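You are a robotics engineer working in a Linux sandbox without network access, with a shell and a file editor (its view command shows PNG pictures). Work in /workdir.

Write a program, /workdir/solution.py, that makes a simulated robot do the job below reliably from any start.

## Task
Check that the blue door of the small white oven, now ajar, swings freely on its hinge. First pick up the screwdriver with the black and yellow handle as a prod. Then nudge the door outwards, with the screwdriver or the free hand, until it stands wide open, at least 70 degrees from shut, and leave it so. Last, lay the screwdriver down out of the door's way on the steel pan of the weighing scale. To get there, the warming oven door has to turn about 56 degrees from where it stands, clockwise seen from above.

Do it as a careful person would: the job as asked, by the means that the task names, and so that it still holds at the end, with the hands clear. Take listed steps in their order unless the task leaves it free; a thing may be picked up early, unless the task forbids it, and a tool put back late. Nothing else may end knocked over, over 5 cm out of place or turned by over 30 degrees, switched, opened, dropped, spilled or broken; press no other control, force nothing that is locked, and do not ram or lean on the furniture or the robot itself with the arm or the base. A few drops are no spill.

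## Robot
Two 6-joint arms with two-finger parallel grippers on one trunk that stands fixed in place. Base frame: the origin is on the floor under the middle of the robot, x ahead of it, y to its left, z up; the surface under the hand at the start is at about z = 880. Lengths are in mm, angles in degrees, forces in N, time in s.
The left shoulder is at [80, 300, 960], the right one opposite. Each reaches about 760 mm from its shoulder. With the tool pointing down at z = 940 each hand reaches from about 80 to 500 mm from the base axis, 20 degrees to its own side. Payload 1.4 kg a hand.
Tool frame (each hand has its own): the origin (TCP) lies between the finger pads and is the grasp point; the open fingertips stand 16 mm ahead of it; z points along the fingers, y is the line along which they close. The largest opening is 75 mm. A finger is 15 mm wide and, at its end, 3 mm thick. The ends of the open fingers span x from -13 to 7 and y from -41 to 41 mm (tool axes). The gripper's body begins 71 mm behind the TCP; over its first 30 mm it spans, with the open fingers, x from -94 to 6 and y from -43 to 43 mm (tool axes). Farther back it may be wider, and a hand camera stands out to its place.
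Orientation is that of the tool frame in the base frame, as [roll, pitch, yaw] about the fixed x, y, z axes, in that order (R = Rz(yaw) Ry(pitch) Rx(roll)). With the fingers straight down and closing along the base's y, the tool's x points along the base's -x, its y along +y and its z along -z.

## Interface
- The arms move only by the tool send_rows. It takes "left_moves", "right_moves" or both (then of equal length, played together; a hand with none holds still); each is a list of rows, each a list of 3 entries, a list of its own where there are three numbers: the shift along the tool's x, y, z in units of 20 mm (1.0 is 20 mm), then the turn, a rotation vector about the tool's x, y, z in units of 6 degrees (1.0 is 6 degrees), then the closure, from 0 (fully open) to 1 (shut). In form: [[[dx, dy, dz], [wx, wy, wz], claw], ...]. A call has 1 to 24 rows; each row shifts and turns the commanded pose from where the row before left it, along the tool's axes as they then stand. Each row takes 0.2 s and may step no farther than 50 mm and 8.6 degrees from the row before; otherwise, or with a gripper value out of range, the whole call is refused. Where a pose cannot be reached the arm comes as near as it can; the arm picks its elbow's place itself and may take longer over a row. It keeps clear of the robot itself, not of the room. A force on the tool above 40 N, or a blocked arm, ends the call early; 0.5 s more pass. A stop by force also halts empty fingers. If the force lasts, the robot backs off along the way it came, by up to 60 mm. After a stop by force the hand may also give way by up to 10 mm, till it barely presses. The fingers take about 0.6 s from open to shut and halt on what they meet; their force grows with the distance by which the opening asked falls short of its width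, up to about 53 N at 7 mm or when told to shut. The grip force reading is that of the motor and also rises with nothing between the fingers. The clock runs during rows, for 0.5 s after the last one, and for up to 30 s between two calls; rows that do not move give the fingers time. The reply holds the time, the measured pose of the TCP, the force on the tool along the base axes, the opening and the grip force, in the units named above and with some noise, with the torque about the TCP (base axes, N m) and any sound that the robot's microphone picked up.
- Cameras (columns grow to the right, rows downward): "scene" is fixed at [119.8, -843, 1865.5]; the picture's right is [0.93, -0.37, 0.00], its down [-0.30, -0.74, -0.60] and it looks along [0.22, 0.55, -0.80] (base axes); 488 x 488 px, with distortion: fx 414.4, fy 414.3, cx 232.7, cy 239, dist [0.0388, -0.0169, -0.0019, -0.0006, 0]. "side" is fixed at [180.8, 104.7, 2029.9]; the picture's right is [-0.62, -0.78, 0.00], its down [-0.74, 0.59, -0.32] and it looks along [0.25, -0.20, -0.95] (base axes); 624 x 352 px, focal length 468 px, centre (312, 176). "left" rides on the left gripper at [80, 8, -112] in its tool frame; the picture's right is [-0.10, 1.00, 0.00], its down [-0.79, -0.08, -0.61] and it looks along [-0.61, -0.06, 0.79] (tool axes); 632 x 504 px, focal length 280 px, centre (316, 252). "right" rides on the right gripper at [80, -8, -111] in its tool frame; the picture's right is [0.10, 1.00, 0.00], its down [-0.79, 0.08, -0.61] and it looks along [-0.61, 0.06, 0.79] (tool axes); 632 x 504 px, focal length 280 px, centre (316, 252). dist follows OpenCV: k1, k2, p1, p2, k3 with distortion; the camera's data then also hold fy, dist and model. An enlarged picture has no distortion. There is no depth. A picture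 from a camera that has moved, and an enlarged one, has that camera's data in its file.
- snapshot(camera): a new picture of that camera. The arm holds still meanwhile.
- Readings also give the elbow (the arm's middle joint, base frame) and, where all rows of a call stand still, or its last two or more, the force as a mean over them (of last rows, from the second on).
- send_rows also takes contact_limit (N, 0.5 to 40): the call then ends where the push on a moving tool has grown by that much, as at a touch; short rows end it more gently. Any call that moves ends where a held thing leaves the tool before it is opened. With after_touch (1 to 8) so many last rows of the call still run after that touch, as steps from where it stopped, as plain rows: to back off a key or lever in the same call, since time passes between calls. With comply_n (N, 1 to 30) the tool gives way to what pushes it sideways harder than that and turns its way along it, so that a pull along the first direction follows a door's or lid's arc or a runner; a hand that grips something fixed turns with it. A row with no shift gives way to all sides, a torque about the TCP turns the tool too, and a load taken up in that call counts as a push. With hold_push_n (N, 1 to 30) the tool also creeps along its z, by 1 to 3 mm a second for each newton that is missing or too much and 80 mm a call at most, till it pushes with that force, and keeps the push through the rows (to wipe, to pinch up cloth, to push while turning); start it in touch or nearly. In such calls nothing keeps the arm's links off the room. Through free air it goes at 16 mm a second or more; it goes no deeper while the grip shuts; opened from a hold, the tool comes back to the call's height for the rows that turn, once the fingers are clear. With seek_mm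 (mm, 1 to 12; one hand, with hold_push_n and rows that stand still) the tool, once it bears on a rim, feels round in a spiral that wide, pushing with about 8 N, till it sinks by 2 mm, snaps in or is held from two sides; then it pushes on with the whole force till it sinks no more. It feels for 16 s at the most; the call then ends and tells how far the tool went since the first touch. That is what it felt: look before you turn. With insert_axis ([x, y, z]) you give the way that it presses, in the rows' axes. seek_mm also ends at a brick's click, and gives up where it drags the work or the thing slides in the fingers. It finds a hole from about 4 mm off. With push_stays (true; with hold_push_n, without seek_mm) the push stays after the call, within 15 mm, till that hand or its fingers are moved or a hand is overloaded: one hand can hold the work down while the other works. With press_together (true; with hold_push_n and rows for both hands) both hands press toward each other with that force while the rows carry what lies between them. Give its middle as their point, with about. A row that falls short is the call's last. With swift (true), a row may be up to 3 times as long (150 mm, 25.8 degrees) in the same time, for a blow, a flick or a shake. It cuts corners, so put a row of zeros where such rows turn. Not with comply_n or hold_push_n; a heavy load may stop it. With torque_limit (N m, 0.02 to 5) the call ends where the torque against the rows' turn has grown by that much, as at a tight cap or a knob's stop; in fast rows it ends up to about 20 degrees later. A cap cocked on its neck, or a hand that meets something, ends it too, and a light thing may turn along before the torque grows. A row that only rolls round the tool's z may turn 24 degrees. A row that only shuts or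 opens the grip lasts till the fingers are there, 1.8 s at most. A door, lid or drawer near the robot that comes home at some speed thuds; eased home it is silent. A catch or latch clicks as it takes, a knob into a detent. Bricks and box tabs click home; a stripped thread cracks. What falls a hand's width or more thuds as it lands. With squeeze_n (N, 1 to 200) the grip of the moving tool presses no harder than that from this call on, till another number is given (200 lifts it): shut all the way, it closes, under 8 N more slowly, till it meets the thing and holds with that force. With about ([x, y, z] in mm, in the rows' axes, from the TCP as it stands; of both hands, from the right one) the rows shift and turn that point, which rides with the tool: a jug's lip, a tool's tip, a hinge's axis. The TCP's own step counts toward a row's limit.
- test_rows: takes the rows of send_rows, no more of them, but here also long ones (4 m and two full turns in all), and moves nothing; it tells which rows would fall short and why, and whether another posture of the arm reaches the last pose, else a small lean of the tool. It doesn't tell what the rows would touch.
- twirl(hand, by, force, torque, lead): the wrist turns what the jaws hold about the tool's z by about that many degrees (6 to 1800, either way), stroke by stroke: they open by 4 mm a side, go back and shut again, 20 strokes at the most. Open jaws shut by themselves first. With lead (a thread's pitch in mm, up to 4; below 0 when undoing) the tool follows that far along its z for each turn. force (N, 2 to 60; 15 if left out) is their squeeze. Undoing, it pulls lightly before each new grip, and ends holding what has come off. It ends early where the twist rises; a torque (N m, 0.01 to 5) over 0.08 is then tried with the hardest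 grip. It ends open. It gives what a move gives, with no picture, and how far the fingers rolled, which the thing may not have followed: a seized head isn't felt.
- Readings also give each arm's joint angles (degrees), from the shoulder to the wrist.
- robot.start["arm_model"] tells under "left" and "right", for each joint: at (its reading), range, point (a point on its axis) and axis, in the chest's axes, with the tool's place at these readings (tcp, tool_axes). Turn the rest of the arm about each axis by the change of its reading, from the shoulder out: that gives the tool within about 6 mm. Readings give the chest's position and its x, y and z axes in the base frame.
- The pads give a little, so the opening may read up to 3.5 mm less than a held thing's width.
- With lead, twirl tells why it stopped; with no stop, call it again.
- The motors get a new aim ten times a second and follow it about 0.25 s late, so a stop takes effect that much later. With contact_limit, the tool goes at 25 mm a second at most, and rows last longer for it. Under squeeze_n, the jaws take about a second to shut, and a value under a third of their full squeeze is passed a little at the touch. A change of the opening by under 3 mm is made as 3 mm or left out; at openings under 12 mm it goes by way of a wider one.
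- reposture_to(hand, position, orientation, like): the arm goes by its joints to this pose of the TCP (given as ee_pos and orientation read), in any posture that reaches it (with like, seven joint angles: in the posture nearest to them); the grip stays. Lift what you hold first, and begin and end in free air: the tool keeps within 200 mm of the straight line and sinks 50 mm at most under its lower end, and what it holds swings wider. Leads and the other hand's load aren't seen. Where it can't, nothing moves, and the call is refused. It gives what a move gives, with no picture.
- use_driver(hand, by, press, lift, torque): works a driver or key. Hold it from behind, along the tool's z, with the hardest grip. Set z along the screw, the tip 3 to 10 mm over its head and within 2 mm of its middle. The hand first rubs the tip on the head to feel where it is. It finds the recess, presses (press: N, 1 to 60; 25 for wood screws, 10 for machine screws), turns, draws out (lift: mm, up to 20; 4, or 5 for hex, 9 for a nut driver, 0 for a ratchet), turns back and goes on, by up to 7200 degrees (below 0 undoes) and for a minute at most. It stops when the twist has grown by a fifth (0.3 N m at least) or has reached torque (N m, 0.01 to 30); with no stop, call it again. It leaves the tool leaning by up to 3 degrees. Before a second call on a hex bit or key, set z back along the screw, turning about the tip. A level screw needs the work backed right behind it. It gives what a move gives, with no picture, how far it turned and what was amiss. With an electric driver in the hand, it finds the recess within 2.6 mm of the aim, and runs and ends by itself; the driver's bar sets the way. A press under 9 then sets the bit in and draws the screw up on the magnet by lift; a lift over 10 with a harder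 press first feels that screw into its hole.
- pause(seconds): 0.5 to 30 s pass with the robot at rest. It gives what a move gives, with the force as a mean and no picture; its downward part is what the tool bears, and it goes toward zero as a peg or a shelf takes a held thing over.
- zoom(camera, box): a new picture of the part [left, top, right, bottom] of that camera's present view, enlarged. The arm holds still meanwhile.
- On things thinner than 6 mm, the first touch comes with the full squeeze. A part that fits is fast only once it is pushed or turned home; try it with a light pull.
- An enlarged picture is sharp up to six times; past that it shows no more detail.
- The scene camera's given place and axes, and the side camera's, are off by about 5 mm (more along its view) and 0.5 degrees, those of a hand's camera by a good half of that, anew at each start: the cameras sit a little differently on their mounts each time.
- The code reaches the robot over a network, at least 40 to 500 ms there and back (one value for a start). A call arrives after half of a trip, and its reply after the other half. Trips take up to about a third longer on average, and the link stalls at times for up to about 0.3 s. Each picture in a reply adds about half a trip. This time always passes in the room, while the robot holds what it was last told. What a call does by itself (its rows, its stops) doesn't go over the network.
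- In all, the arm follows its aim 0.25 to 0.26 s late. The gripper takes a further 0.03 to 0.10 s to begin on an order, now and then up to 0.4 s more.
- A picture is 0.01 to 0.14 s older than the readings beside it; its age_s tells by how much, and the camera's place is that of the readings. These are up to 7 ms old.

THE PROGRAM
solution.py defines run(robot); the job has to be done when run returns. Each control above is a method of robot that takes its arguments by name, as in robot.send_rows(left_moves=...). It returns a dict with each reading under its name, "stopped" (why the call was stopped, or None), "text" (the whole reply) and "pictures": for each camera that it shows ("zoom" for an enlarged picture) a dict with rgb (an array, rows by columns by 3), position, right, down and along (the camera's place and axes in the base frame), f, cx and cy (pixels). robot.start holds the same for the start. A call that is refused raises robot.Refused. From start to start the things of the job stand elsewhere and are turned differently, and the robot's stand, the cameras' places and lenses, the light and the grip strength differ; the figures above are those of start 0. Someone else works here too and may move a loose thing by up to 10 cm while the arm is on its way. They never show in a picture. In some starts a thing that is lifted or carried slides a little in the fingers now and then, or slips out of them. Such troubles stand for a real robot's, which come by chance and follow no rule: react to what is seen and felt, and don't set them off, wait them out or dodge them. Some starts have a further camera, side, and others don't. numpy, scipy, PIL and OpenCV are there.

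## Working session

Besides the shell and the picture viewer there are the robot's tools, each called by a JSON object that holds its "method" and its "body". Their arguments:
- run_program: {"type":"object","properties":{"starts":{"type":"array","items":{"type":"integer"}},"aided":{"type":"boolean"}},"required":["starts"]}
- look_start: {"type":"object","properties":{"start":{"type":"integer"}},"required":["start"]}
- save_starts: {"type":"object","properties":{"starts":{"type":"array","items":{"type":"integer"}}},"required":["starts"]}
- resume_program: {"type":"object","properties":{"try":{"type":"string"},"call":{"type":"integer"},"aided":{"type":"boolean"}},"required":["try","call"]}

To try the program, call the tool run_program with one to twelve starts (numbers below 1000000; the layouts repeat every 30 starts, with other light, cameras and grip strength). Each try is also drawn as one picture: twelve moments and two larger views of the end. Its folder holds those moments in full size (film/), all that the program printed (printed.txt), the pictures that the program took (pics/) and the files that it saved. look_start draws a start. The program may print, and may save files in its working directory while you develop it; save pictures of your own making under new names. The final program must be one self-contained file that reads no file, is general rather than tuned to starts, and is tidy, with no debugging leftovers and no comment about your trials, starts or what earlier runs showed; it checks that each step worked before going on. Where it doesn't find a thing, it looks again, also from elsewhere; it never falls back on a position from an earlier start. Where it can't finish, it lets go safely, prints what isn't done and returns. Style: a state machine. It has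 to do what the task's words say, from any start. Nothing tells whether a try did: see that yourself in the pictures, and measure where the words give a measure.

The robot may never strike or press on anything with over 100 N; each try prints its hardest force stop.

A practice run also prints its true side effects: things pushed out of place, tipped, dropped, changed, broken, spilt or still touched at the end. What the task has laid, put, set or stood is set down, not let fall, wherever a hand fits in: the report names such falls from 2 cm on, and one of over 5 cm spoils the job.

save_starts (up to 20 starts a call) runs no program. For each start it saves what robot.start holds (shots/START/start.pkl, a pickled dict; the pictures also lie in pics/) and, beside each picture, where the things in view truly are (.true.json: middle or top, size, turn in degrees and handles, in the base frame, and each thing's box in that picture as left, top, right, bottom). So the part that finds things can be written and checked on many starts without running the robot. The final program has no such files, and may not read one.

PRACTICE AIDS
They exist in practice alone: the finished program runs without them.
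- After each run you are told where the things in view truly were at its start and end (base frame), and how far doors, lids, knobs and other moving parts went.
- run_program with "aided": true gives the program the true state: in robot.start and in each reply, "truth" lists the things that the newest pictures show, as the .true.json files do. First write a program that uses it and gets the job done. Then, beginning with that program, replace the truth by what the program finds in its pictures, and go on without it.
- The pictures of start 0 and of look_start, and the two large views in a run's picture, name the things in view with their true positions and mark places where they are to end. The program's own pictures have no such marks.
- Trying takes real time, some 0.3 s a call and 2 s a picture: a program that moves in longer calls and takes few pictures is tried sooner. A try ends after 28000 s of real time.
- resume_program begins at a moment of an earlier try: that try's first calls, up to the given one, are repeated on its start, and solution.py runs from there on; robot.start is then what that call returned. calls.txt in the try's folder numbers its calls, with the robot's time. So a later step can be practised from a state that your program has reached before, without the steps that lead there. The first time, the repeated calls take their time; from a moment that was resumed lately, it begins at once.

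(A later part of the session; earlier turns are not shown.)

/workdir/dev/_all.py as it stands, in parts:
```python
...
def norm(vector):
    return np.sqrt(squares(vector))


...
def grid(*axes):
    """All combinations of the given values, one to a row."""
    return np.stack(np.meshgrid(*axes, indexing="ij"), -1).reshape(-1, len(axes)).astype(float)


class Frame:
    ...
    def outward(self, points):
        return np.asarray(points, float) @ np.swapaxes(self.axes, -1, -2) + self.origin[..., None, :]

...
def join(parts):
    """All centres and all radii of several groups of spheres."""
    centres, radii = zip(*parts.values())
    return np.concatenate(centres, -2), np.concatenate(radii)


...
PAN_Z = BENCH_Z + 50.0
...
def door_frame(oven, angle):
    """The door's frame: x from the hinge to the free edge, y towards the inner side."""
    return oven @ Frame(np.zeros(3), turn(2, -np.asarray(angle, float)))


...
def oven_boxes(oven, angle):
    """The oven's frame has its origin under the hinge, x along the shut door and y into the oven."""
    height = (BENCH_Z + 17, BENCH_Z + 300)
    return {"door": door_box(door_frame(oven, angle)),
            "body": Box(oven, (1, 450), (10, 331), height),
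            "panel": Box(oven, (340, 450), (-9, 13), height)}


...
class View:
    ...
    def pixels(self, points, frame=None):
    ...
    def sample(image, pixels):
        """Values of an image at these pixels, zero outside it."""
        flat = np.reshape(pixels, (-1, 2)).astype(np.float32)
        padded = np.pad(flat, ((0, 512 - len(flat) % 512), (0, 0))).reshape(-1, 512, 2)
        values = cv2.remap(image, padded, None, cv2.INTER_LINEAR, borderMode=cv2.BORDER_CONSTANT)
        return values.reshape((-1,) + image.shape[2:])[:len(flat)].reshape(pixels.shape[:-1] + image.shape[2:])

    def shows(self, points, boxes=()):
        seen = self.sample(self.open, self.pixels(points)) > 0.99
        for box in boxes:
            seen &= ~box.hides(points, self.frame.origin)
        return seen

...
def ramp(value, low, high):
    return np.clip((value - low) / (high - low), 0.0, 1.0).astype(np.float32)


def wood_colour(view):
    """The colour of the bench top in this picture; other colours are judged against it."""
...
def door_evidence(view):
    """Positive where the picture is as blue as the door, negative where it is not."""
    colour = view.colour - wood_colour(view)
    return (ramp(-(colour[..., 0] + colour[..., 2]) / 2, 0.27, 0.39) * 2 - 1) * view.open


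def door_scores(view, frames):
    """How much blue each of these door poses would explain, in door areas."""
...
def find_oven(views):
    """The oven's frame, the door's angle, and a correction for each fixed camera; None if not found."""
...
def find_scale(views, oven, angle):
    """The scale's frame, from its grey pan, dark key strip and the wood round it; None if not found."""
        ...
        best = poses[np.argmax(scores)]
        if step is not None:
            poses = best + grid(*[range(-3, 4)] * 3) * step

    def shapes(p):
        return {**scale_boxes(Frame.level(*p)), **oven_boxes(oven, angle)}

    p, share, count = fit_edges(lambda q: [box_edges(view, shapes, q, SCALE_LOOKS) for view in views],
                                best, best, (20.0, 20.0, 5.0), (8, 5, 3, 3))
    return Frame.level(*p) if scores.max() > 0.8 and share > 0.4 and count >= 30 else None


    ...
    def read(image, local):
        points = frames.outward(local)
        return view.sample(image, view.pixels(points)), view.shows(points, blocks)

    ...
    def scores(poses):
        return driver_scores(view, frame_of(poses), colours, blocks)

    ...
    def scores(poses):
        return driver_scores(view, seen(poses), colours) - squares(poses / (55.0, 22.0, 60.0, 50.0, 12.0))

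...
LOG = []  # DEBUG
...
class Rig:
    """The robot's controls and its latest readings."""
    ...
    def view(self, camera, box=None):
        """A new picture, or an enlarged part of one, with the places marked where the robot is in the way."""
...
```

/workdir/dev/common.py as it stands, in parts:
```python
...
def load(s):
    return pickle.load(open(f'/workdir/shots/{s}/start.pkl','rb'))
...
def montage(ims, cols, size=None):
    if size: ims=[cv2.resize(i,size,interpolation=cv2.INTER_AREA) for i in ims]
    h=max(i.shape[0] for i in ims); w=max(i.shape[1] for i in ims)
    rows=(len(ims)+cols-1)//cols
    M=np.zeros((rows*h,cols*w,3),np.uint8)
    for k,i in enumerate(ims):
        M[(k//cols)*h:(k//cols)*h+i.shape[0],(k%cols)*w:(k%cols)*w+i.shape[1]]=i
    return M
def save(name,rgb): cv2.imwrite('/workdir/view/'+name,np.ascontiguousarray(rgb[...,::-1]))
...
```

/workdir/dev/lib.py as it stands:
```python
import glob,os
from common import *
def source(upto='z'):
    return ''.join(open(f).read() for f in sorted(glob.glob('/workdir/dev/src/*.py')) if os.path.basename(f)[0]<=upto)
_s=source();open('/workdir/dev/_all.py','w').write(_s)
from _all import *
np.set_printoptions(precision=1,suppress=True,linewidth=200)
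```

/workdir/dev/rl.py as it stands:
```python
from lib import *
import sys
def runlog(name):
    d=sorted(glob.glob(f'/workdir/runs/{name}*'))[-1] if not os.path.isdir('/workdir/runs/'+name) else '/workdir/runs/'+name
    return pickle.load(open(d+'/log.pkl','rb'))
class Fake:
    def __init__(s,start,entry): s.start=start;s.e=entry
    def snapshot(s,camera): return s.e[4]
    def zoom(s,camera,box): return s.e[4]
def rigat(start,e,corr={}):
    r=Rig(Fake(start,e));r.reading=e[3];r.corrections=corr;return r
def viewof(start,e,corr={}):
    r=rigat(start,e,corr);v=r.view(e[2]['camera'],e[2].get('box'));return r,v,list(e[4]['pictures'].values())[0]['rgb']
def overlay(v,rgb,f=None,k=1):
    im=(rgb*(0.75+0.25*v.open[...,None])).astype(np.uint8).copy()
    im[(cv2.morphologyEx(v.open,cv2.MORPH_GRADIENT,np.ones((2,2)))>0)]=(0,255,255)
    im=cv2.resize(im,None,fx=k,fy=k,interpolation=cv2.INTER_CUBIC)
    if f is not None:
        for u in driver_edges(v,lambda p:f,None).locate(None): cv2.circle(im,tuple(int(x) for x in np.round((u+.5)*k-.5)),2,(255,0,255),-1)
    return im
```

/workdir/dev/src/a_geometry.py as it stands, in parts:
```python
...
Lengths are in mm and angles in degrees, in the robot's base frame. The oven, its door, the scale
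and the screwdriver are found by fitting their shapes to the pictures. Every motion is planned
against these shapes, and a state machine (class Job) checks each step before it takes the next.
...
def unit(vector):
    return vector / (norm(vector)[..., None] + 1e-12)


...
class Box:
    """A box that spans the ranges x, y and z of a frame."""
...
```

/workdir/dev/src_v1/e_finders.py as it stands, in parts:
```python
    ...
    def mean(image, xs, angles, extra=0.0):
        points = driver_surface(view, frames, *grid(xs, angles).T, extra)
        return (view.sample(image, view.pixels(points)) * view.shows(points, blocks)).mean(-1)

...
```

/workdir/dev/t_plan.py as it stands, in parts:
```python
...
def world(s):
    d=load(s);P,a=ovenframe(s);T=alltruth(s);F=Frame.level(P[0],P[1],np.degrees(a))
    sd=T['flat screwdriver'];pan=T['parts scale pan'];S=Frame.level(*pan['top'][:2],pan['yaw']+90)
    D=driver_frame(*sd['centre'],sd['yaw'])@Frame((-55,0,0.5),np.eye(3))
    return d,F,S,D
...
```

View /workdir/runs/012_start68/film.png

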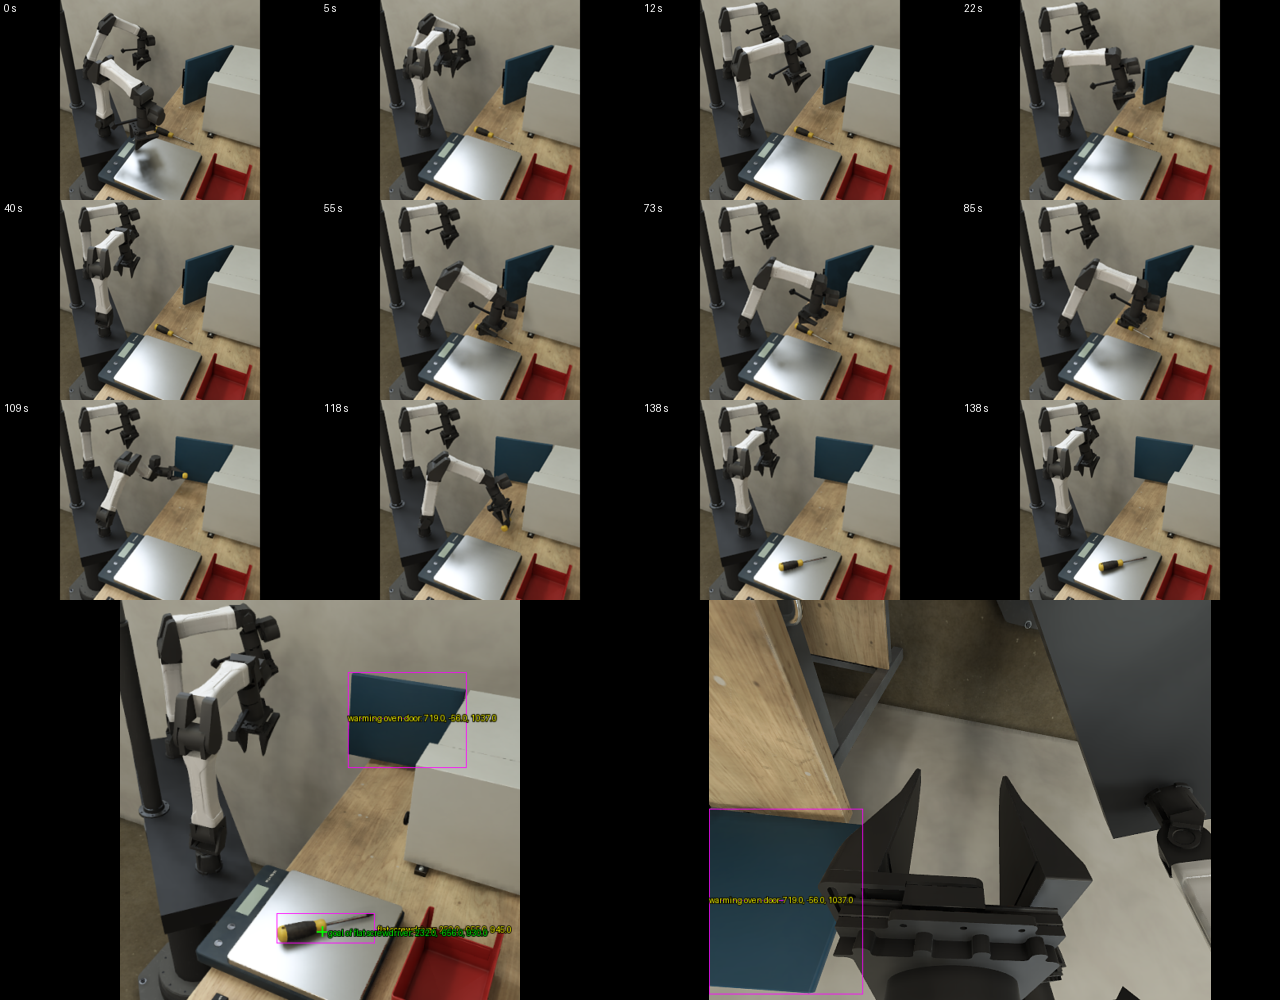

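{"method": "save_starts", "body": {"starts": [200,201,202,203,204,205,206,207,208,209,210,211,212,213,214,215,216,217,218,219]}}

```text
shots/200: start.pkl, pics/000_scene.true.json, pics/000_right.true.json, pics/000_left.true.json, pics/000_side.true.json
shots/201: start.pkl, pics/000_scene.true.json, pics/000_right.true.json, pics/000_left.true.json, pics/000_side.true.json
shots/202: start.pkl, pics/000_scene.true.json, pics/000_right.true.json, pics/000_left.true.json, pics/000_side.true.json
shots/203: start.pkl, pics/000_scene.true.json, pics/000_right.true.json, pics/000_left.true.json, pics/000_side.true.json
shots/204: start.pkl, pics/000_scene.true.json, pics/000_right.true.json, pics/000_left.true.json, pics/000_side.true.json
shots/205: start.pkl, pics/000_scene.true.json, pics/000_right.true.json, pics/000_left.true.json, pics/000_side.true.json
shots/206: start.pkl, pics/000_scene.true.json, pics/000_right.true.json, pics/000_left.true.json, pics/000_side.true.json
shots/207: start.pkl, pics/000_scene.true.json, pics/000_right.true.json, pics/000_left.true.json, pics/000_side.true.json
shots/208: start.pkl, pics/000_scene.true.json, pics/000_right.true.json, pics/000_left.true.json, pics/000_side.true.json
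shots/209: start.pkl, pics/000_scene.true.json, pics/000_right.true.json, pics/000_left.true.json, pics/000_side.true.json
shots/210: start.pkl, pics/000_scene.true.json, pics/000_right.true.json, pics/000_left.true.json, pics/000_side.true.json
shots/211: start.pkl, pics/000_scene.true.json, pics/000_right.true.json, pics/000_left.true.json, pics/000_side.true.json
shots/212: start.pkl, pics/000_scene.true.json, pics/000_right.true.json, pics/000_left.true.json, pics/000_side.true.json
shots/213: start.pkl, pics/000_scene.true.json, pics/000_right.true.json, pics/000_left.true.json, pics/000_side.true.json
shots/214: start.pkl, pics/000_scene.true.json, pics/000_right.true.json, pics/000_left.true.json, pics/000_side.true.json
shots/215: start.pkl, pics/000_scene.true.json, pics/000_right.true.json, pics/000_left.true.json, pics/000_side.true.json
shots/216: start.pkl, pics/000_scene.true.json, pics/000_right.true.json, pics/000_left.true.json, pics/000_side.true.json
shots/217: start.pkl, pics/000_scene.true.json, pics/000_right.true.json, pics/000_left.true.json, pics/000_side.true.json
shots/218: start.pkl, pics/000_scene.true.json, pics/000_right.true.json, pics/000_left.true.json, pics/000_side.true.json
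shots/219: start.pkl, pics/000_scene.true.json, pics/000_right.true.json, pics/000_left.true.json, pics/000_side.true.json
```

```bash
cd /workdir/dev && ls && cat common.py && cat t_sd.py && cat t_plan.py
```

```text
_all.py
build.py
calib.py
colours.py
common.py
debug_tail.py
dims.json
exp_base.py
hp.py
hv.py
kin0.py
lib.py
meas.py
meas2.py
o.txt
ortho.py
rl.py
show.py
solution_v1_debug.py
src
src_v1
summ.py
t1.py
t2.py
t3.py
t_crop.py
t_door.py
t_kin.py
t_lay.py
t_opts.py
t_plan.py
t_plan2.py
t_prod.py
t_sd.py
t_sd2.py
t_vis.py
import pickle, json, glob, os, numpy as np, cv2
def load(s):
    return pickle.load(open(f'/workdir/shots/{s}/start.pkl','rb'))
def truth(s):
    return json.load(open(f'/workdir/shots/{s}/pics/000_scene.true.json'))['things']
def thing(T,n):
    for t in T:
        if t['name']==n: return t
def montage(ims, cols, size=None):
    if size: ims=[cv2.resize(i,size,interpolation=cv2.INTER_AREA) for i in ims]
    h=max(i.shape[0] for i in ims); w=max(i.shape[1] for i in ims)
    rows=(len(ims)+cols-1)//cols
    M=np.zeros((rows*h,cols*w,3),np.uint8)
    for k,i in enumerate(ims):
        M[(k//cols)*h:(k//cols)*h+i.shape[0],(k%cols)*w:(k%cols)*w+i.shape[1]]=i
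    return M
def save(name,rgb): cv2.imwrite('/workdir/view/'+name,np.ascontiguousarray(rgb[...,::-1]))
def alltruth(s):
    out={}
    for f in glob.glob(f'/workdir/shots/{s}/pics/*.true.json'):
        for t in json.load(open(f))['things']: out.setdefault(t['name'],t)
    return out
def ovenframe(s):
    T=alltruth(s);do=T['warming oven door'];P=np.array(do['pivot'][:2],float)
    c=np.array(do['centre'][:2])-P
    a=np.degrees(np.arctan2(c[1],c[0]))+do['now']; a=np.radians(round(a/5)*5)
    return P,a
from t_plan import *
from rl import *
import _all
rows=[]
for s in ([int(x) for x in sys.argv[1:]] or range(40)):
    d,F,S,D=world(s)
    class Fk:
        start=d
        def snapshot(self,camera): return d
    rig=Rig(Fk());views=[rig.view(c) for c in rig.fixed_cameras]
    o,a,cor=find_oven(views)
    for v,c in zip(views,cor): v.frame=c@v.frame
    sup=[*reversed(scale_boxes(S).values()),Box(F,(-20,950),(BENCH_FRONT,200),(0,BENCH_Z))];bl=list(oven_boxes(F,30.).values())
    out=[]
    for name,v,db in list(zip(rig.fixed_cameras,views,[(2,1.5)]*2))+[(c,rig.view(c),(10,4)) for c in('right','left')]:
        _all.LOG.clear();f=find_driver(v,sup,bl,db)
        vis=v.shows(D.outward(grid(range(-45,56,10),[0],[8])),bl).mean()*(v.depth(D.origin)>0)
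        wrong=[l[1]+l[2] for l in _all.LOG if norm(l[0][:3]-D.origin)>35 or abs(wrap(l[0][3]-bearing(D.axes[:,0])))>20]
        e='' if not f else '%.2f e%.0f/%.0f'%(f[1],norm((f[0].origin-D.origin)[:2]),wrap(bearing(f[0].axes[:,0])-bearing(D.axes[:,0])))
        if f or vis>0 or wrong: out.append('%s v%.1f %s w%.2f'%(name[:2],vis,e,max(wrong,default=0)))
    print(s,' | '.join(out))
from lib import *
import time,sys
def world(s):
    d=load(s);P,a=ovenframe(s);T=alltruth(s);F=Frame.level(P[0],P[1],np.degrees(a))
    sd=T['flat screwdriver'];pan=T['parts scale pan'];S=Frame.level(*pan['top'][:2],pan['yaw']+90)
    D=driver_frame(*sd['centre'],sd['yaw'])@Frame((-55,0,0.5),np.eye(3))
    return d,F,S,D
if __name__=='__main__':
  for s in ([int(x) for x in sys.argv[1:]] or range(30)):
    d,F,S,D=world(s);R=Arm('right',d);L=Arm('left',d)
    ql=L.joints_in(d) if s!=5 else np.array([60,0,85,80,90,0.])
    room=Room(F,30.,S,L.rods(L.links(ql)))
    t0=time.time();picks=list_picks(room,R,D,(-12,0,12,38));t1=time.time();print('== start',s,len(picks),'%.1fs'%(t1-t0))
    for pk in picks[:7]:
        t0=time.time();grip=Grip(32.,pk.grasp.inverse());path,c=plan_prod(room,R,grip);t1=time.time()
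        tool,cl=plan_laying(room,R,grip,*on_pan(S));t2=time.time()
        g=pk.grasp;side='A' if g.axes[0,0]<0 else 'B'
        print('  ',side,'pitch %3.0f roll %3.0f x %3.0f op %2.0f pick %.1f prod %.1f lay %.1f'%(np.degrees(np.arcsin(g.axes[0,2])),np.degrees(np.arcsin(abs(g.axes[2,1]))),g.origin[0],pk.opening,pk.cost,c,cl),'%.1f %.1f'%(t1-t0,t2-t1),R.solve(D@g).round(),'' if path is None else (path[0].round(),path[-1].round(),tip_at_door(room,R,path,grip)[0][-1].round()))
```

{"method": "save_starts", "body": {"starts": [220,221,222,223,224,225,226,227,228,229,230,231,232,233,234,235,236,237,238,239]}}

```text
shots/220: start.pkl, pics/000_scene.true.json, pics/000_right.true.json, pics/000_left.true.json, pics/000_side.true.json
shots/221: start.pkl, pics/000_scene.true.json, pics/000_right.true.json, pics/000_left.true.json, pics/000_side.true.json
shots/222: start.pkl, pics/000_scene.true.json, pics/000_right.true.json, pics/000_left.true.json, pics/000_side.true.json
shots/223: start.pkl, pics/000_scene.true.json, pics/000_right.true.json, pics/000_left.true.json, pics/000_side.true.json
shots/224: start.pkl, pics/000_scene.true.json, pics/000_right.true.json, pics/000_left.true.json, pics/000_side.true.json
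shots/225: start.pkl, pics/000_scene.true.json, pics/000_right.true.json, pics/000_left.true.json, pics/000_side.true.json
shots/226: start.pkl, pics/000_scene.true.json, pics/000_right.true.json, pics/000_left.true.json, pics/000_side.true.json
shots/227: start.pkl, pics/000_scene.true.json, pics/000_right.true.json, pics/000_left.true.json, pics/000_side.true.json
shots/228: start.pkl, pics/000_scene.true.json, pics/000_right.true.json, pics/000_left.true.json, pics/000_side.true.json
shots/229: start.pkl, pics/000_scene.true.json, pics/000_right.true.json, pics/000_left.true.json, pics/000_side.true.json
shots/230: start.pkl, pics/000_scene.true.json, pics/000_right.true.json, pics/000_left.true.json, pics/000_side.true.json
shots/231: start.pkl, pics/000_scene.true.json, pics/000_right.true.json, pics/000_left.true.json, pics/000_side.true.json
shots/232: start.pkl, pics/000_scene.true.json, pics/000_right.true.json, pics/000_left.true.json, pics/000_side.true.json
shots/233: start.pkl, pics/000_scene.true.json, pics/000_right.true.json, pics/000_left.true.json, pics/000_side.true.json
shots/234: start.pkl, pics/000_scene.true.json, pics/000_right.true.json, pics/000_left.true.json, pics/000_side.true.json
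shots/235: start.pkl, pics/000_scene.true.json, pics/000_right.true.json, pics/000_left.true.json, pics/000_side.true.json
shots/236: start.pkl, pics/000_scene.true.json, pics/000_right.true.json, pics/000_left.true.json, pics/000_side.true.json
shots/237: start.pkl, pics/000_scene.true.json, pics/000_right.true.json, pics/000_left.true.json, pics/000_side.true.json
shots/238: start.pkl, pics/000_scene.true.json, pics/000_right.true.json, pics/000_left.true.json, pics/000_side.true.json
shots/239: start.pkl, pics/000_scene.true.json, pics/000_right.true.json, pics/000_left.true.json, pics/000_side.true.json
```

{"method": "save_starts", "body": {"starts": [240,241,242,243,244,245,246,247,248,249,250,251,252,253,254,255,256,257,258,259]}}

```text
shots/240: start.pkl, pics/000_scene.true.json, pics/000_right.true.json, pics/000_left.true.json, pics/000_side.true.json
shots/241: start.pkl, pics/000_scene.true.json, pics/000_right.true.json, pics/000_left.true.json, pics/000_side.true.json
shots/242: start.pkl, pics/000_scene.true.json, pics/000_right.true.json, pics/000_left.true.json, pics/000_side.true.json
shots/243: start.pkl, pics/000_scene.true.json, pics/000_right.true.json, pics/000_left.true.json, pics/000_side.true.json
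shots/244: start.pkl, pics/000_scene.true.json, pics/000_right.true.json, pics/000_left.true.json, pics/000_side.true.json
shots/245: start.pkl, pics/000_scene.true.json, pics/000_right.true.json, pics/000_left.true.json, pics/000_side.true.json
shots/246: start.pkl, pics/000_scene.true.json, pics/000_right.true.json, pics/000_left.true.json, pics/000_side.true.json
shots/247: start.pkl, pics/000_scene.true.json, pics/000_right.true.json, pics/000_left.true.json, pics/000_side.true.json
shots/248: start.pkl, pics/000_scene.true.json, pics/000_right.true.json, pics/000_left.true.json, pics/000_side.true.json
shots/249: start.pkl, pics/000_scene.true.json, pics/000_right.true.json, pics/000_left.true.json, pics/000_side.true.json
shots/250: start.pkl, pics/000_scene.true.json, pics/000_right.true.json, pics/000_left.true.json, pics/000_side.true.json
shots/251: start.pkl, pics/000_scene.true.json, pics/000_right.true.json, pics/000_left.true.json, pics/000_side.true.json
shots/252: start.pkl, pics/000_scene.true.json, pics/000_right.true.json, pics/000_left.true.json, pics/000_side.true.json
shots/253: start.pkl, pics/000_scene.true.json, pics/000_right.true.json, pics/000_left.true.json, pics/000_side.true.json
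shots/254: start.pkl, pics/000_scene.true.json, pics/000_right.true.json, pics/000_left.true.json, pics/000_side.true.json
shots/255: start.pkl, pics/000_scene.true.json, pics/000_right.true.json, pics/000_left.true.json, pics/000_side.true.json
shots/256: start.pkl, pics/000_scene.true.json, pics/000_right.true.json, pics/000_left.true.json, pics/000_side.true.json
shots/257: start.pkl, pics/000_scene.true.json, pics/000_right.true.json, pics/000_left.true.json, pics/000_side.true.json
shots/258: start.pkl, pics/000_scene.true.json, pics/000_right.true.json, pics/000_left.true.json, pics/000_side.true.json
shots/259: start.pkl, pics/000_scene.true.json, pics/000_right.true.json, pics/000_left.true.json, pics/000_side.true.json
```

{"method": "save_starts", "body": {"starts": [260,261,262,263,264,265,266,267,268,269,270,271,272,273,274,275,276,277,278,279]}}

```text
shots/260: start.pkl, pics/000_scene.true.json, pics/000_right.true.json, pics/000_left.true.json, pics/000_side.true.json
shots/261: start.pkl, pics/000_scene.true.json, pics/000_right.true.json, pics/000_left.true.json, pics/000_side.true.json
shots/262: start.pkl, pics/000_scene.true.json, pics/000_right.true.json, pics/000_left.true.json, pics/000_side.true.json
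shots/263: start.pkl, pics/000_scene.true.json, pics/000_right.true.json, pics/000_left.true.json, pics/000_side.true.json
shots/264: start.pkl, pics/000_scene.true.json, pics/000_right.true.json, pics/000_left.true.json, pics/000_side.true.json
shots/265: start.pkl, pics/000_scene.true.json, pics/000_right.true.json, pics/000_left.true.json, pics/000_side.true.json
shots/266: start.pkl, pics/000_scene.true.json, pics/000_right.true.json, pics/000_left.true.json, pics/000_side.true.json
shots/267: start.pkl, pics/000_scene.true.json, pics/000_right.true.json, pics/000_left.true.json, pics/000_side.true.json
shots/268: start.pkl, pics/000_scene.true.json, pics/000_right.true.json, pics/000_left.true.json, pics/000_side.true.json
shots/269: start.pkl, pics/000_scene.true.json, pics/000_right.true.json, pics/000_left.true.json, pics/000_side.true.json
shots/270: start.pkl, pics/000_scene.true.json, pics/000_right.true.json, pics/000_left.true.json, pics/000_side.true.json
shots/271: start.pkl, pics/000_scene.true.json, pics/000_right.true.json, pics/000_left.true.json, pics/000_side.true.json
shots/272: start.pkl, pics/000_scene.true.json, pics/000_right.true.json, pics/000_left.true.json, pics/000_side.true.json
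shots/273: start.pkl, pics/000_scene.true.json, pics/000_right.true.json, pics/000_left.true.json, pics/000_side.true.json
shots/274: start.pkl, pics/000_scene.true.json, pics/000_right.true.json, pics/000_left.true.json, pics/000_side.true.json
shots/275: start.pkl, pics/000_scene.true.json, pics/000_right.true.json, pics/000_left.true.json, pics/000_side.true.json
shots/276: start.pkl, pics/000_scene.true.json, pics/000_right.true.json, pics/000_left.true.json, pics/000_side.true.json
shots/277: start.pkl, pics/000_scene.true.json, pics/000_right.true.json, pics/000_left.true.json, pics/000_side.true.json
shots/278: start.pkl, pics/000_scene.true.json, pics/000_right.true.json, pics/000_left.true.json, pics/000_side.true.json
shots/279: start.pkl, pics/000_scene.true.json, pics/000_right.true.json, pics/000_left.true.json, pics/000_side.true.json
```

{"method": "save_starts", "body": {"starts": [280,281,282,283,284,285,286,287,288,289,290,291,292,293,294,295,296,297,298,68]}}

```text
shots/280: start.pkl, pics/000_scene.true.json, pics/000_right.true.json, pics/000_left.true.json, pics/000_side.true.json
shots/281: start.pkl, pics/000_scene.true.json, pics/000_right.true.json, pics/000_left.true.json, pics/000_side.true.json
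shots/282: start.pkl, pics/000_scene.true.json, pics/000_right.true.json, pics/000_left.true.json, pics/000_side.true.json
shots/283: start.pkl, pics/000_scene.true.json, pics/000_right.true.json, pics/000_left.true.json, pics/000_side.true.json
shots/284: start.pkl, pics/000_scene.true.json, pics/000_right.true.json, pics/000_left.true.json, pics/000_side.true.json
shots/285: start.pkl, pics/000_scene.true.json, pics/000_right.true.json, pics/000_left.true.json, pics/000_side.true.json
shots/286: start.pkl, pics/000_scene.true.json, pics/000_right.true.json, pics/000_left.true.json, pics/000_side.true.json
shots/287: start.pkl, pics/000_scene.true.json, pics/000_right.true.json, pics/000_left.true.json, pics/000_side.true.json
shots/288: start.pkl, pics/000_scene.true.json, pics/000_right.true.json, pics/000_left.true.json, pics/000_side.true.json
shots/289: start.pkl, pics/000_scene.true.json, pics/000_right.true.json, pics/000_left.true.json, pics/000_side.true.json
shots/290: start.pkl, pics/000_scene.true.json, pics/000_right.true.json, pics/000_left.true.json, pics/000_side.true.json
shots/291: start.pkl, pics/000_scene.true.json, pics/000_right.true.json, pics/000_left.true.json, pics/000_side.true.json
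shots/292: start.pkl, pics/000_scene.true.json, pics/000_right.true.json, pics/000_left.true.json, pics/000_side.true.json
shots/293: start.pkl, pics/000_scene.true.json, pics/000_right.true.json, pics/000_left.true.json, pics/000_side.true.json
shots/294: start.pkl, pics/000_scene.true.json, pics/000_right.true.json, pics/000_left.true.json, pics/000_side.true.json
shots/295: start.pkl, pics/000_scene.true.json, pics/000_right.true.json, pics/000_left.true.json, pics/000_side.true.json
shots/296: start.pkl, pics/000_scene.true.json, pics/000_right.true.json, pics/000_left.true.json, pics/000_side.true.json
shots/297: start.pkl, pics/000_scene.true.json, pics/000_right.true.json, pics/000_left.true.json, pics/000_side.true.json
shots/298: start.pkl, pics/000_scene.true.json, pics/000_right.true.json, pics/000_left.true.json, pics/000_side.true.json
shots/68: start.pkl, pics/000_scene.true.json, pics/000_right.true.json, pics/000_left.true.json, pics/000_side.true.json
```

```bash
cd /workdir/dev && cat > t_room.py <<'EOF'
from t_plan import *
from rl import *
import _all, multiprocessing as mp
ALL=sorted(int(os.path.basename(p)) for p in glob.glob('/workdir/shots/*'))
def truthworld(s):
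    d=load(s)
    for k in [s]+[k for k in ALL if k%30==s%30]:
        try: _,F,S,D=world(k);return d,F,S,D
        except KeyError: pass
def fakerig(d):
    class Fk:
        start=d
        def snapshot(self,camera): return d
    return Rig(Fk())
def one(s):
    d,F,S,D=truthworld(s);rig=fakerig(d);out=[]
    for cams in (['scene','side'],['scene']):
        views=[rig.view(c) for c in cams]
        f=find_oven(views)
        if f is None: out.append('OVEN NONE');continue
        o,a,cor=f
        for v,c in zip(views,cor): v.frame=c@v.frame
        eo=norm(o.outward([[0,0,0],[450,0,0]])-F.outward([[0,0,0],[450,0,0]])).max()
        _all.LOG.clear();sc=find_scale(views,o,a)
        vis=max(v.shows(S.outward(grid(range(-140,141,20),range(-200,141,20),[PAN_Z])),list(oven_boxes(F,30.).values())).mean() for v in views)
        es=sc and norm(sc.outward([[0,-140,0],[0,140,0]])-S.outward([[0,-140,0],[0,140,0]])).max()
        dbg=_all.LOG[-1] if _all.LOG else None
        bad=eo>14 or abs(a-30)>2.5 or sc is None or es>16
        out.append('%s oven e%.0f a%.1f scale %s vis %.2f %s'%('BAD' if bad else 'ok',eo,a,'None' if sc is None else 'e%.0f'%es,vis,dbg))
    return s,out
if __name__=='__main__':
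    ss=[int(x) for x in sys.argv[1:]] or ALL
    with mp.Pool(2) as p:
        n=0
        for s,out in p.imap(one,ss):
            if len(ss)<10 or any(not o.startswith('ok') for o in out): print(s,' | '.join(out),flush=True);n+=1
        print(n,'of',len(ss))
EOF
python3 - <<'EOF'
import re
p='/workdir/dev/src/e_finders.py';s=open(p).read()
s=s.replace("""                                best, best, (20.0, 20.0, 5.0), (8, 5, 3, 3))
""","""                                best, best, (20.0, 20.0, 5.0), (8, 5, 3, 3))
    LOG.append((round(float(scores.max()), 2), round(float(share), 2), count))  # DEBUG
""")
open(p,'w').write(s)
EOF
time OMP_NUM_THREADS=1 OPENBLAS_NUM_THREADS=1 python3 t_room.py
```

```text
6 ok oven e2 a30.2 scale e2 vis 0.84 (4.09, 0.75, 220) | BAD oven e3 a30.4 scale None vis 0.84 (2.2, 0.4, 116)
12 ok oven e4 a29.9 scale e5 vis 0.99 (4.29, 0.74, 246) | BAD oven e12 a30.3 scale e20 vis 0.77 (2.14, 0.75, 110)
21 ok oven e3 a30.0 scale e2 vis 1.00 (4.38, 0.76, 289) | BAD oven e4 a30.0 scale None vis 0.79 (1.42, 0.21, 113)
22 ok oven e2 a30.1 scale e1 vis 0.93 (4.54, 0.86, 253) | BAD oven e7 a30.5 scale e22 vis 0.93 (2.49, 0.6, 150)
68 BAD oven e1 a29.9 scale None vis 0.90 (2.75, 0.15, 210) | BAD oven e2 a30.1 scale None vis 0.89 (1.51, 0.29, 98)
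210 OVEN NONE | ok oven e3 a30.0 scale e1 vis 0.68 (2.06, 0.84, 136)
226 ok oven e9 a29.7 scale e10 vis 0.98 (5.23, 0.86, 277) | BAD oven e15 a29.6 scale e14 vis 0.98 (2.92, 0.82, 165)
229 ok oven e1 a29.9 scale e2 vis 0.86 (3.58, 0.75, 263) | BAD oven e2 a29.9 scale e27 vis 0.86 (2.34, 0.43, 145)
240 ok oven e4 a30.1 scale e3 vis 0.86 (4.34, 0.77, 259) | BAD oven e15 a29.9 scale e12 vis 0.85 (2.36, 0.65, 119)
255 ok oven e2 a30.1 scale e1 vis 0.85 (4.33, 0.83, 274) | BAD oven e1 a30.2 scale e26 vis 0.85 (2.35, 0.42, 142)
277 OVEN NONE | ok oven e5 a29.9 scale e4 vis 0.92 (2.62, 0.71, 151)
11 of 140
real	0m23.953s
user	0m43.561s
sys	0m3.060s
```

```bash
cd /workdir/dev && cat > t_room2.py <<'EOF'
from t_room import *
ims=[]
for s in [int(x) for x in sys.argv[1:]]:
    d,F,S,D=truthworld(s);rig=fakerig(d)
    for c in ('scene','side'):
        v=rig.view(c);rgb=d['pictures'][c]['rgb']
        im=(rgb*(0.6+0.4*v.open[...,None])).astype(np.uint8).copy()
        cv2.putText(im,str(s),(5,20),0,0.7,(255,0,255),2)
        ims.append(cv2.resize(im,None,fx=400/max(im.shape[:2]),fy=400/max(im.shape[:2]),interpolation=cv2.INTER_AREA))
save('m.png',montage(ims,4))
EOF
python3 t_room2.py 68 210 277 6 21 229 255 22
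```

```text
(no output)
```

View /workdir/view/m.png

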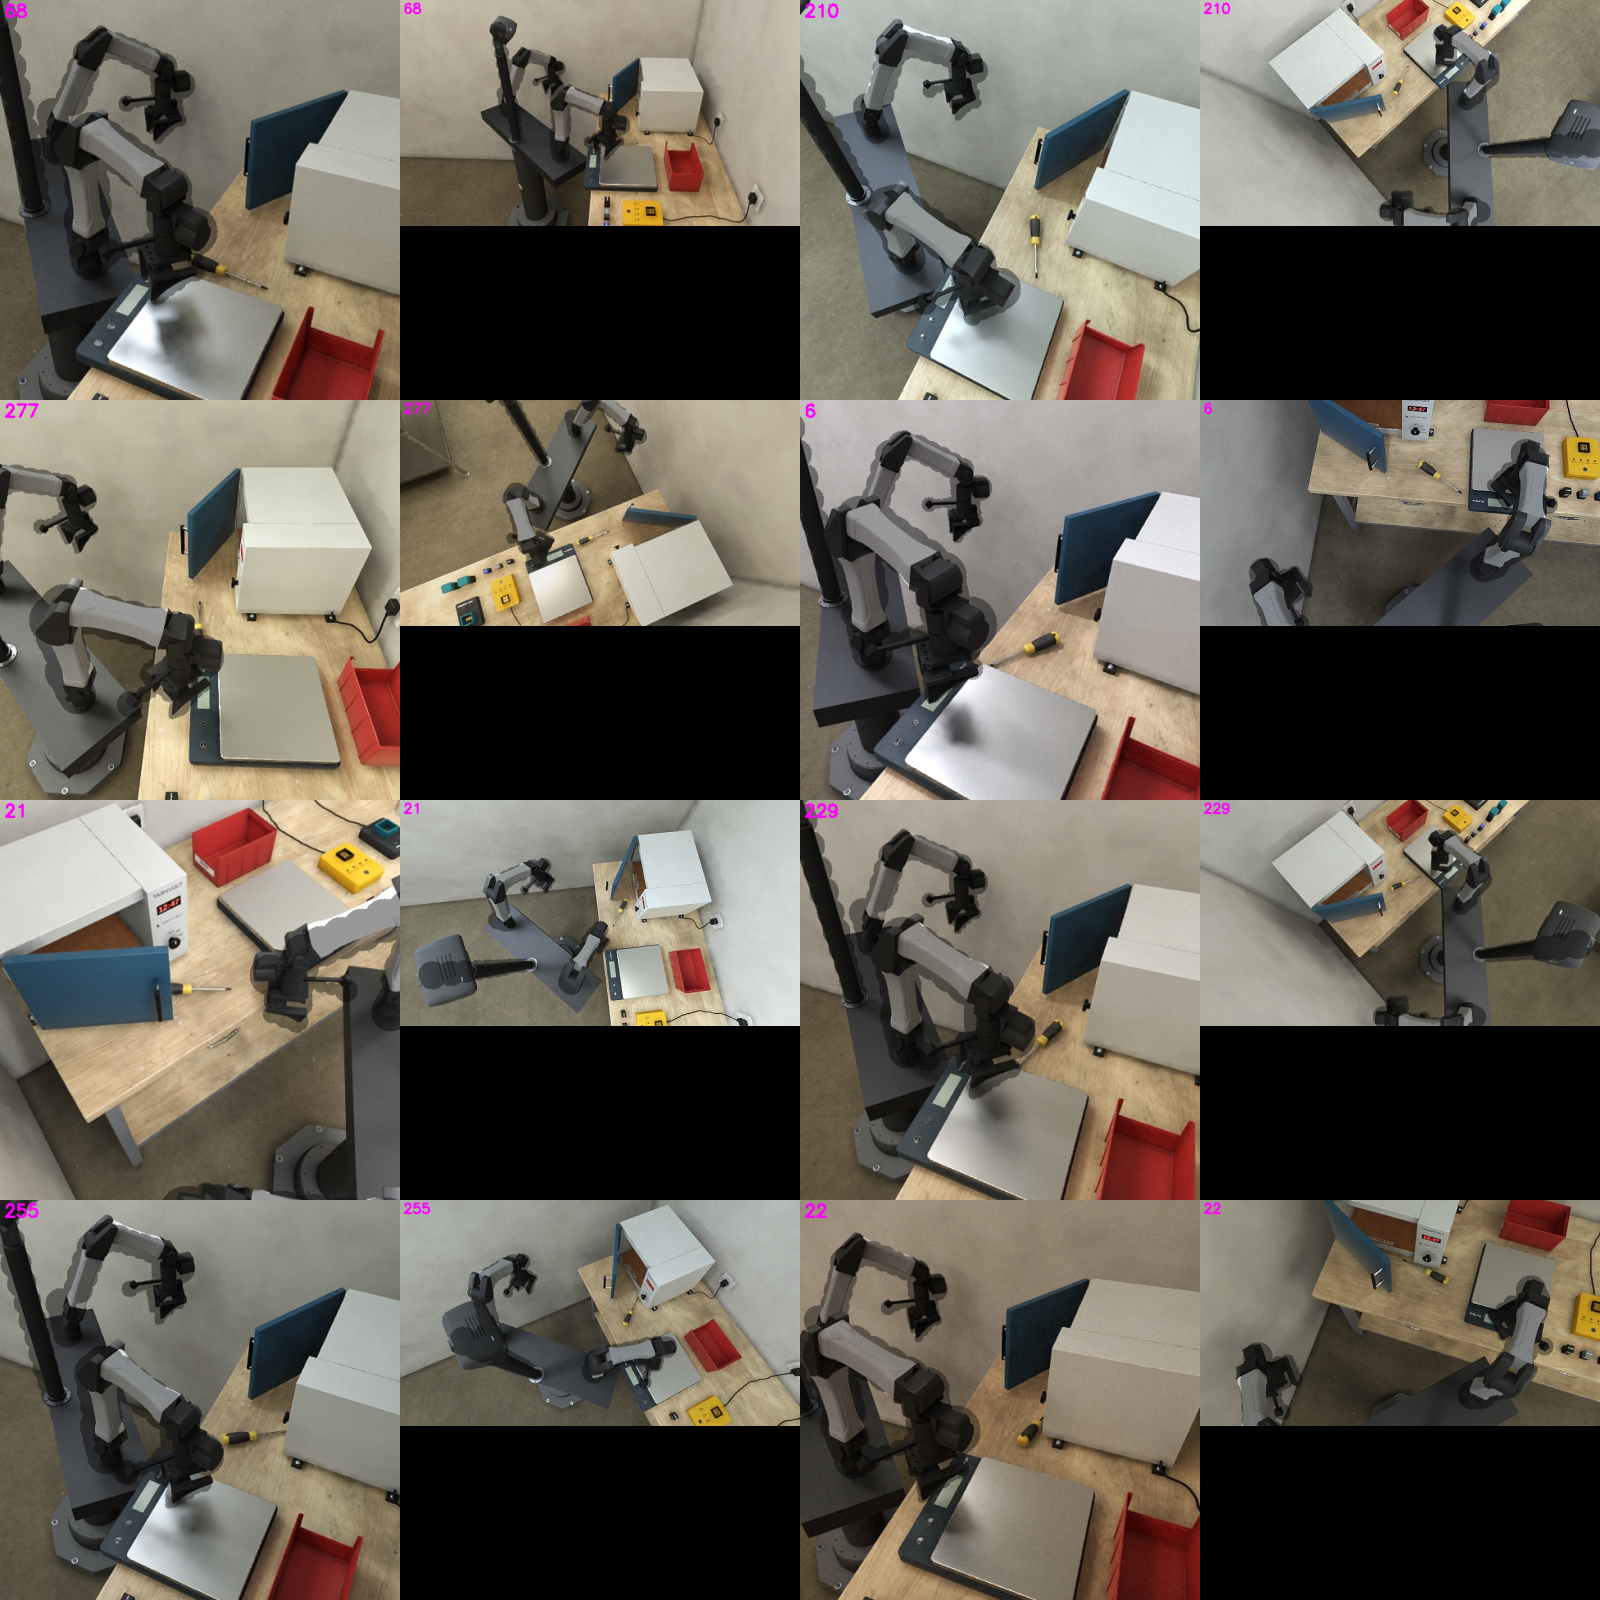

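```bash
cd /workdir/dev && cat > t_room3.py <<'EOF'
from t_room import *
ims=[]
for s in (210,277):
    d,F,S,D=truthworld(s);rig=fakerig(d)
    for c in ('scene','side'):
        v=rig.view(c);e=door_evidence(v)
        im=np.dstack([(e+1)*127]*3).astype(np.uint8)
        print(s,c,wood_colour(v).round(2)*10,door_scores(v,door_frame(F,np.array([30.]))))
        ims.append(cv2.resize(im,None,fx=400/max(im.shape[:2]),fy=400/max(im.shape[:2]),interpolation=cv2.INTER_AREA))
for s in (68,229,255,6):
    d,F,S,D=truthworld(s);rig=fakerig(d)
    for c in ('scene','side')[:2 if s==68 else 1]:
        view=rig.view(c)
        colour = view.colour - wood_colour(view)
        print(s,c,wood_colour(view).round(2)*10)
        grey = ramp(-colour[..., 0], 0.08, 0.16)
        pan = grey * ramp(colour[..., 1], -0.55, -0.3)
        strip = ramp(-(colour[..., 0] + colour[..., 2]) / 2, 0.2, 0.27) * ramp(-colour[..., 1], 0.15, 0.35)
        im=(np.dstack([pan,0*pan,strip])*255*view.open[...,None]).astype(np.uint8)
        ims.append(cv2.resize(im,None,fx=400/max(im.shape[:2]),fy=400/max(im.shape[:2]),interpolation=cv2.INTER_AREA))
save('m.png',montage(ims,4))
EOF
python3 t_room3.py
```

```text
210 scene [ 1.9 51.5  0.4] [0.]
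210 side [ 1.8 49.7  0.5] [-0.]
277 scene [ 3.4 51.1  1.2] [0.1]
277 side [ 3.1 48.7  1.1] [-0.1]
68 scene [ 3.3 48.6  1.2]
68 side [ 3.7 49.7  1.6]
229 scene [ 3.2 47.9  1.3]
255 scene [ 2.5 47.7  0.8]
6 scene [ 2.3 51.6  1.1]
```

View /workdir/view/m.png

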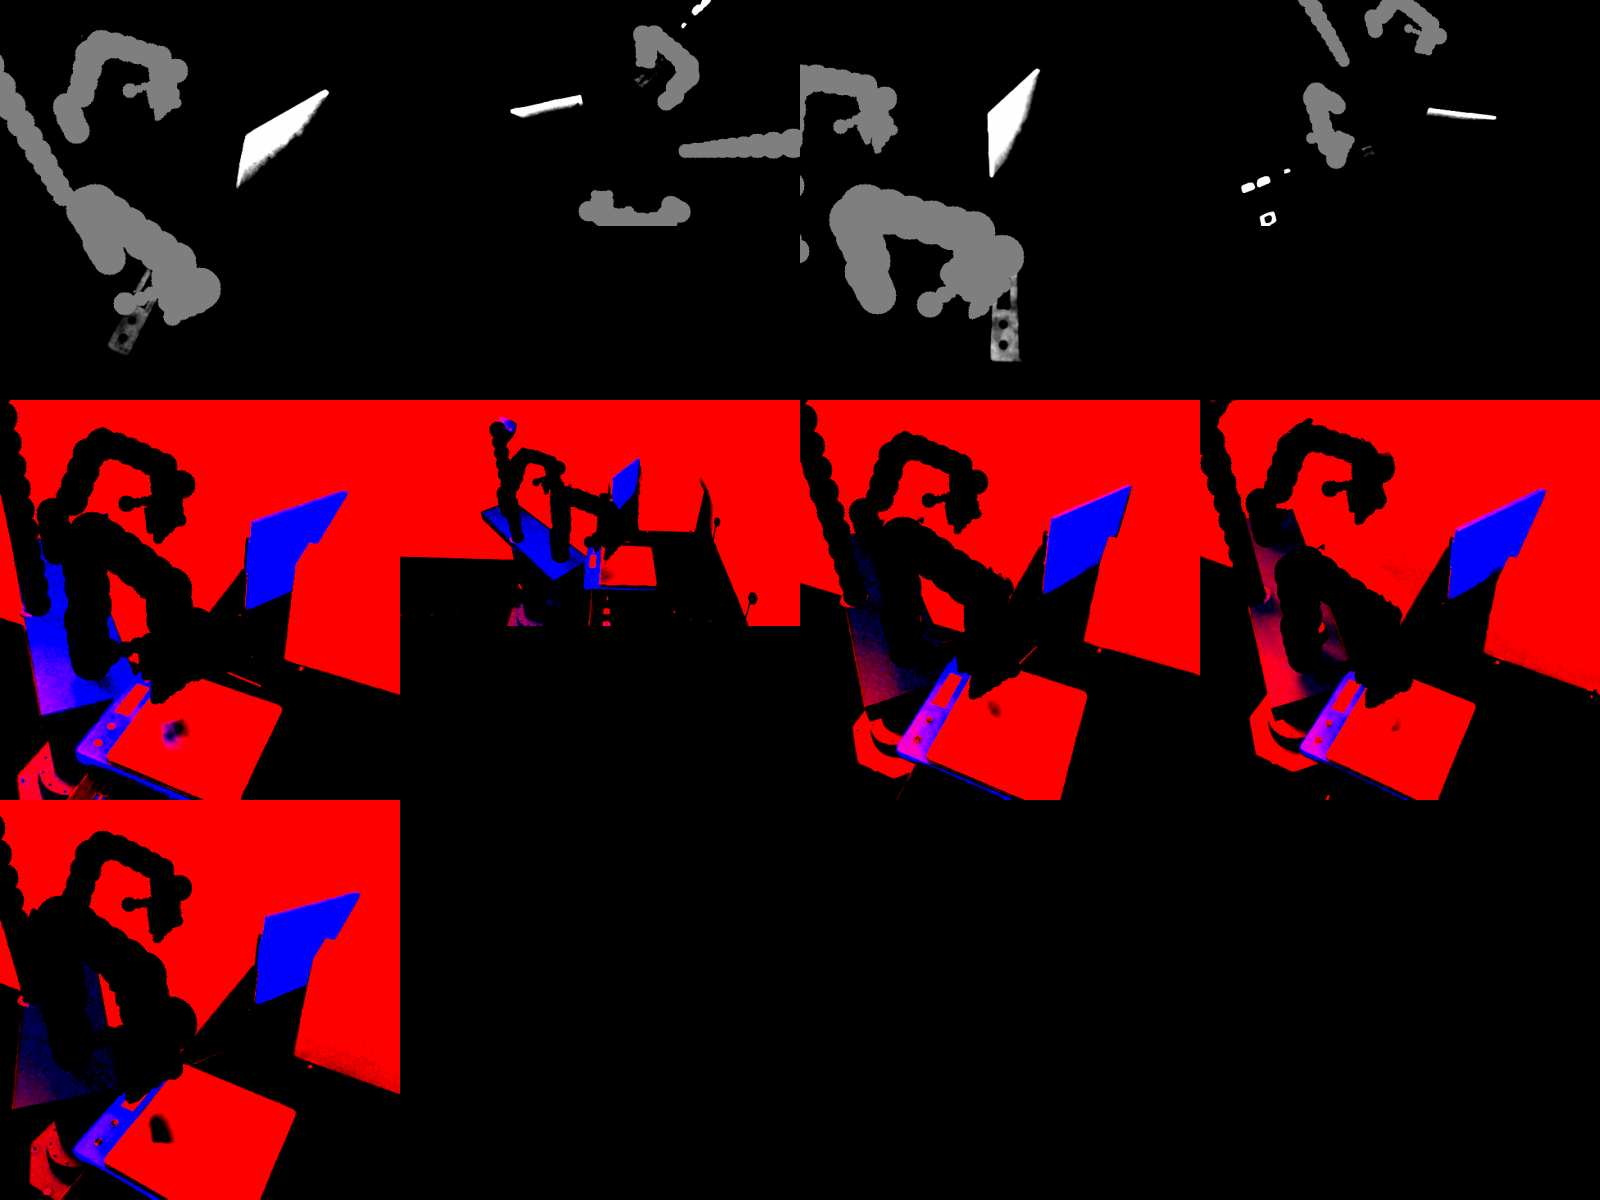

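```bash
cd /workdir/dev && cat > t_room4.py <<'EOF'
from t_room import *
A=[];B=[]
for s in ALL:
    d,F,S,D=truthworld(s);rig=fakerig(d)
    views=[rig.view(c) for c in ('scene','side')]
    for v in views:
        col=v.colour-wood_colour(v);blue=-(col[...,0]+col[...,2])/2
        bx=oven_boxes(F,30.)
        pts=door_frame(F,30.).outward(grid(range(40,300,10),[0],range(940,1150,10)))
        seen=v.shows(pts,[Box(F,(-20,480),(-10,350),(880,1200))])
        cosv=abs(unit(v.frame.origin-pts.mean(0))@door_frame(F,30.).axes[:,1])
        if seen.sum()<50 or cosv<0.25: continue
        b=v.sample(blue.astype(np.float32),v.pixels(pts[seen]));l=v.sample(col[...,1].astype(np.float32),v.pixels(pts[seen]))
        A.append([*np.percentile(b,[5,50,95]),*np.percentile(l,[5,50,95])])
        m=(v.open>0.5)&(col[...,1]>-0.3);B.append(np.percentile(blue[m],[50,90,99]))
np.set_printoptions(precision=2)
print(len(A));print(np.percentile(A,[0,2,10,50,90,100],axis=0));print(np.percentile(B,[0,10,50,90,100],axis=0))
EOF
python3 t_room4.py
```

```text
221
[[ 0.13  0.28  0.45 -1.65 -1.34 -1.2 ]
 [ 0.18  0.34  0.49 -1.51 -1.29 -1.15]
 [ 0.21  0.37  0.52 -1.41 -1.22 -1.08]
 [ 0.29  0.45  0.57 -1.05 -0.94 -0.8 ]
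 [ 0.47  0.58  0.64 -0.59 -0.53 -0.38]
 [ 0.57  0.63  0.69 -0.31 -0.21 -0.11]]
[[0.03 0.13 0.17]
 [0.12 0.16 0.19]
 [0.14 0.19 0.21]
 [0.16 0.21 0.23]
 [0.18 0.22 0.32]]
```

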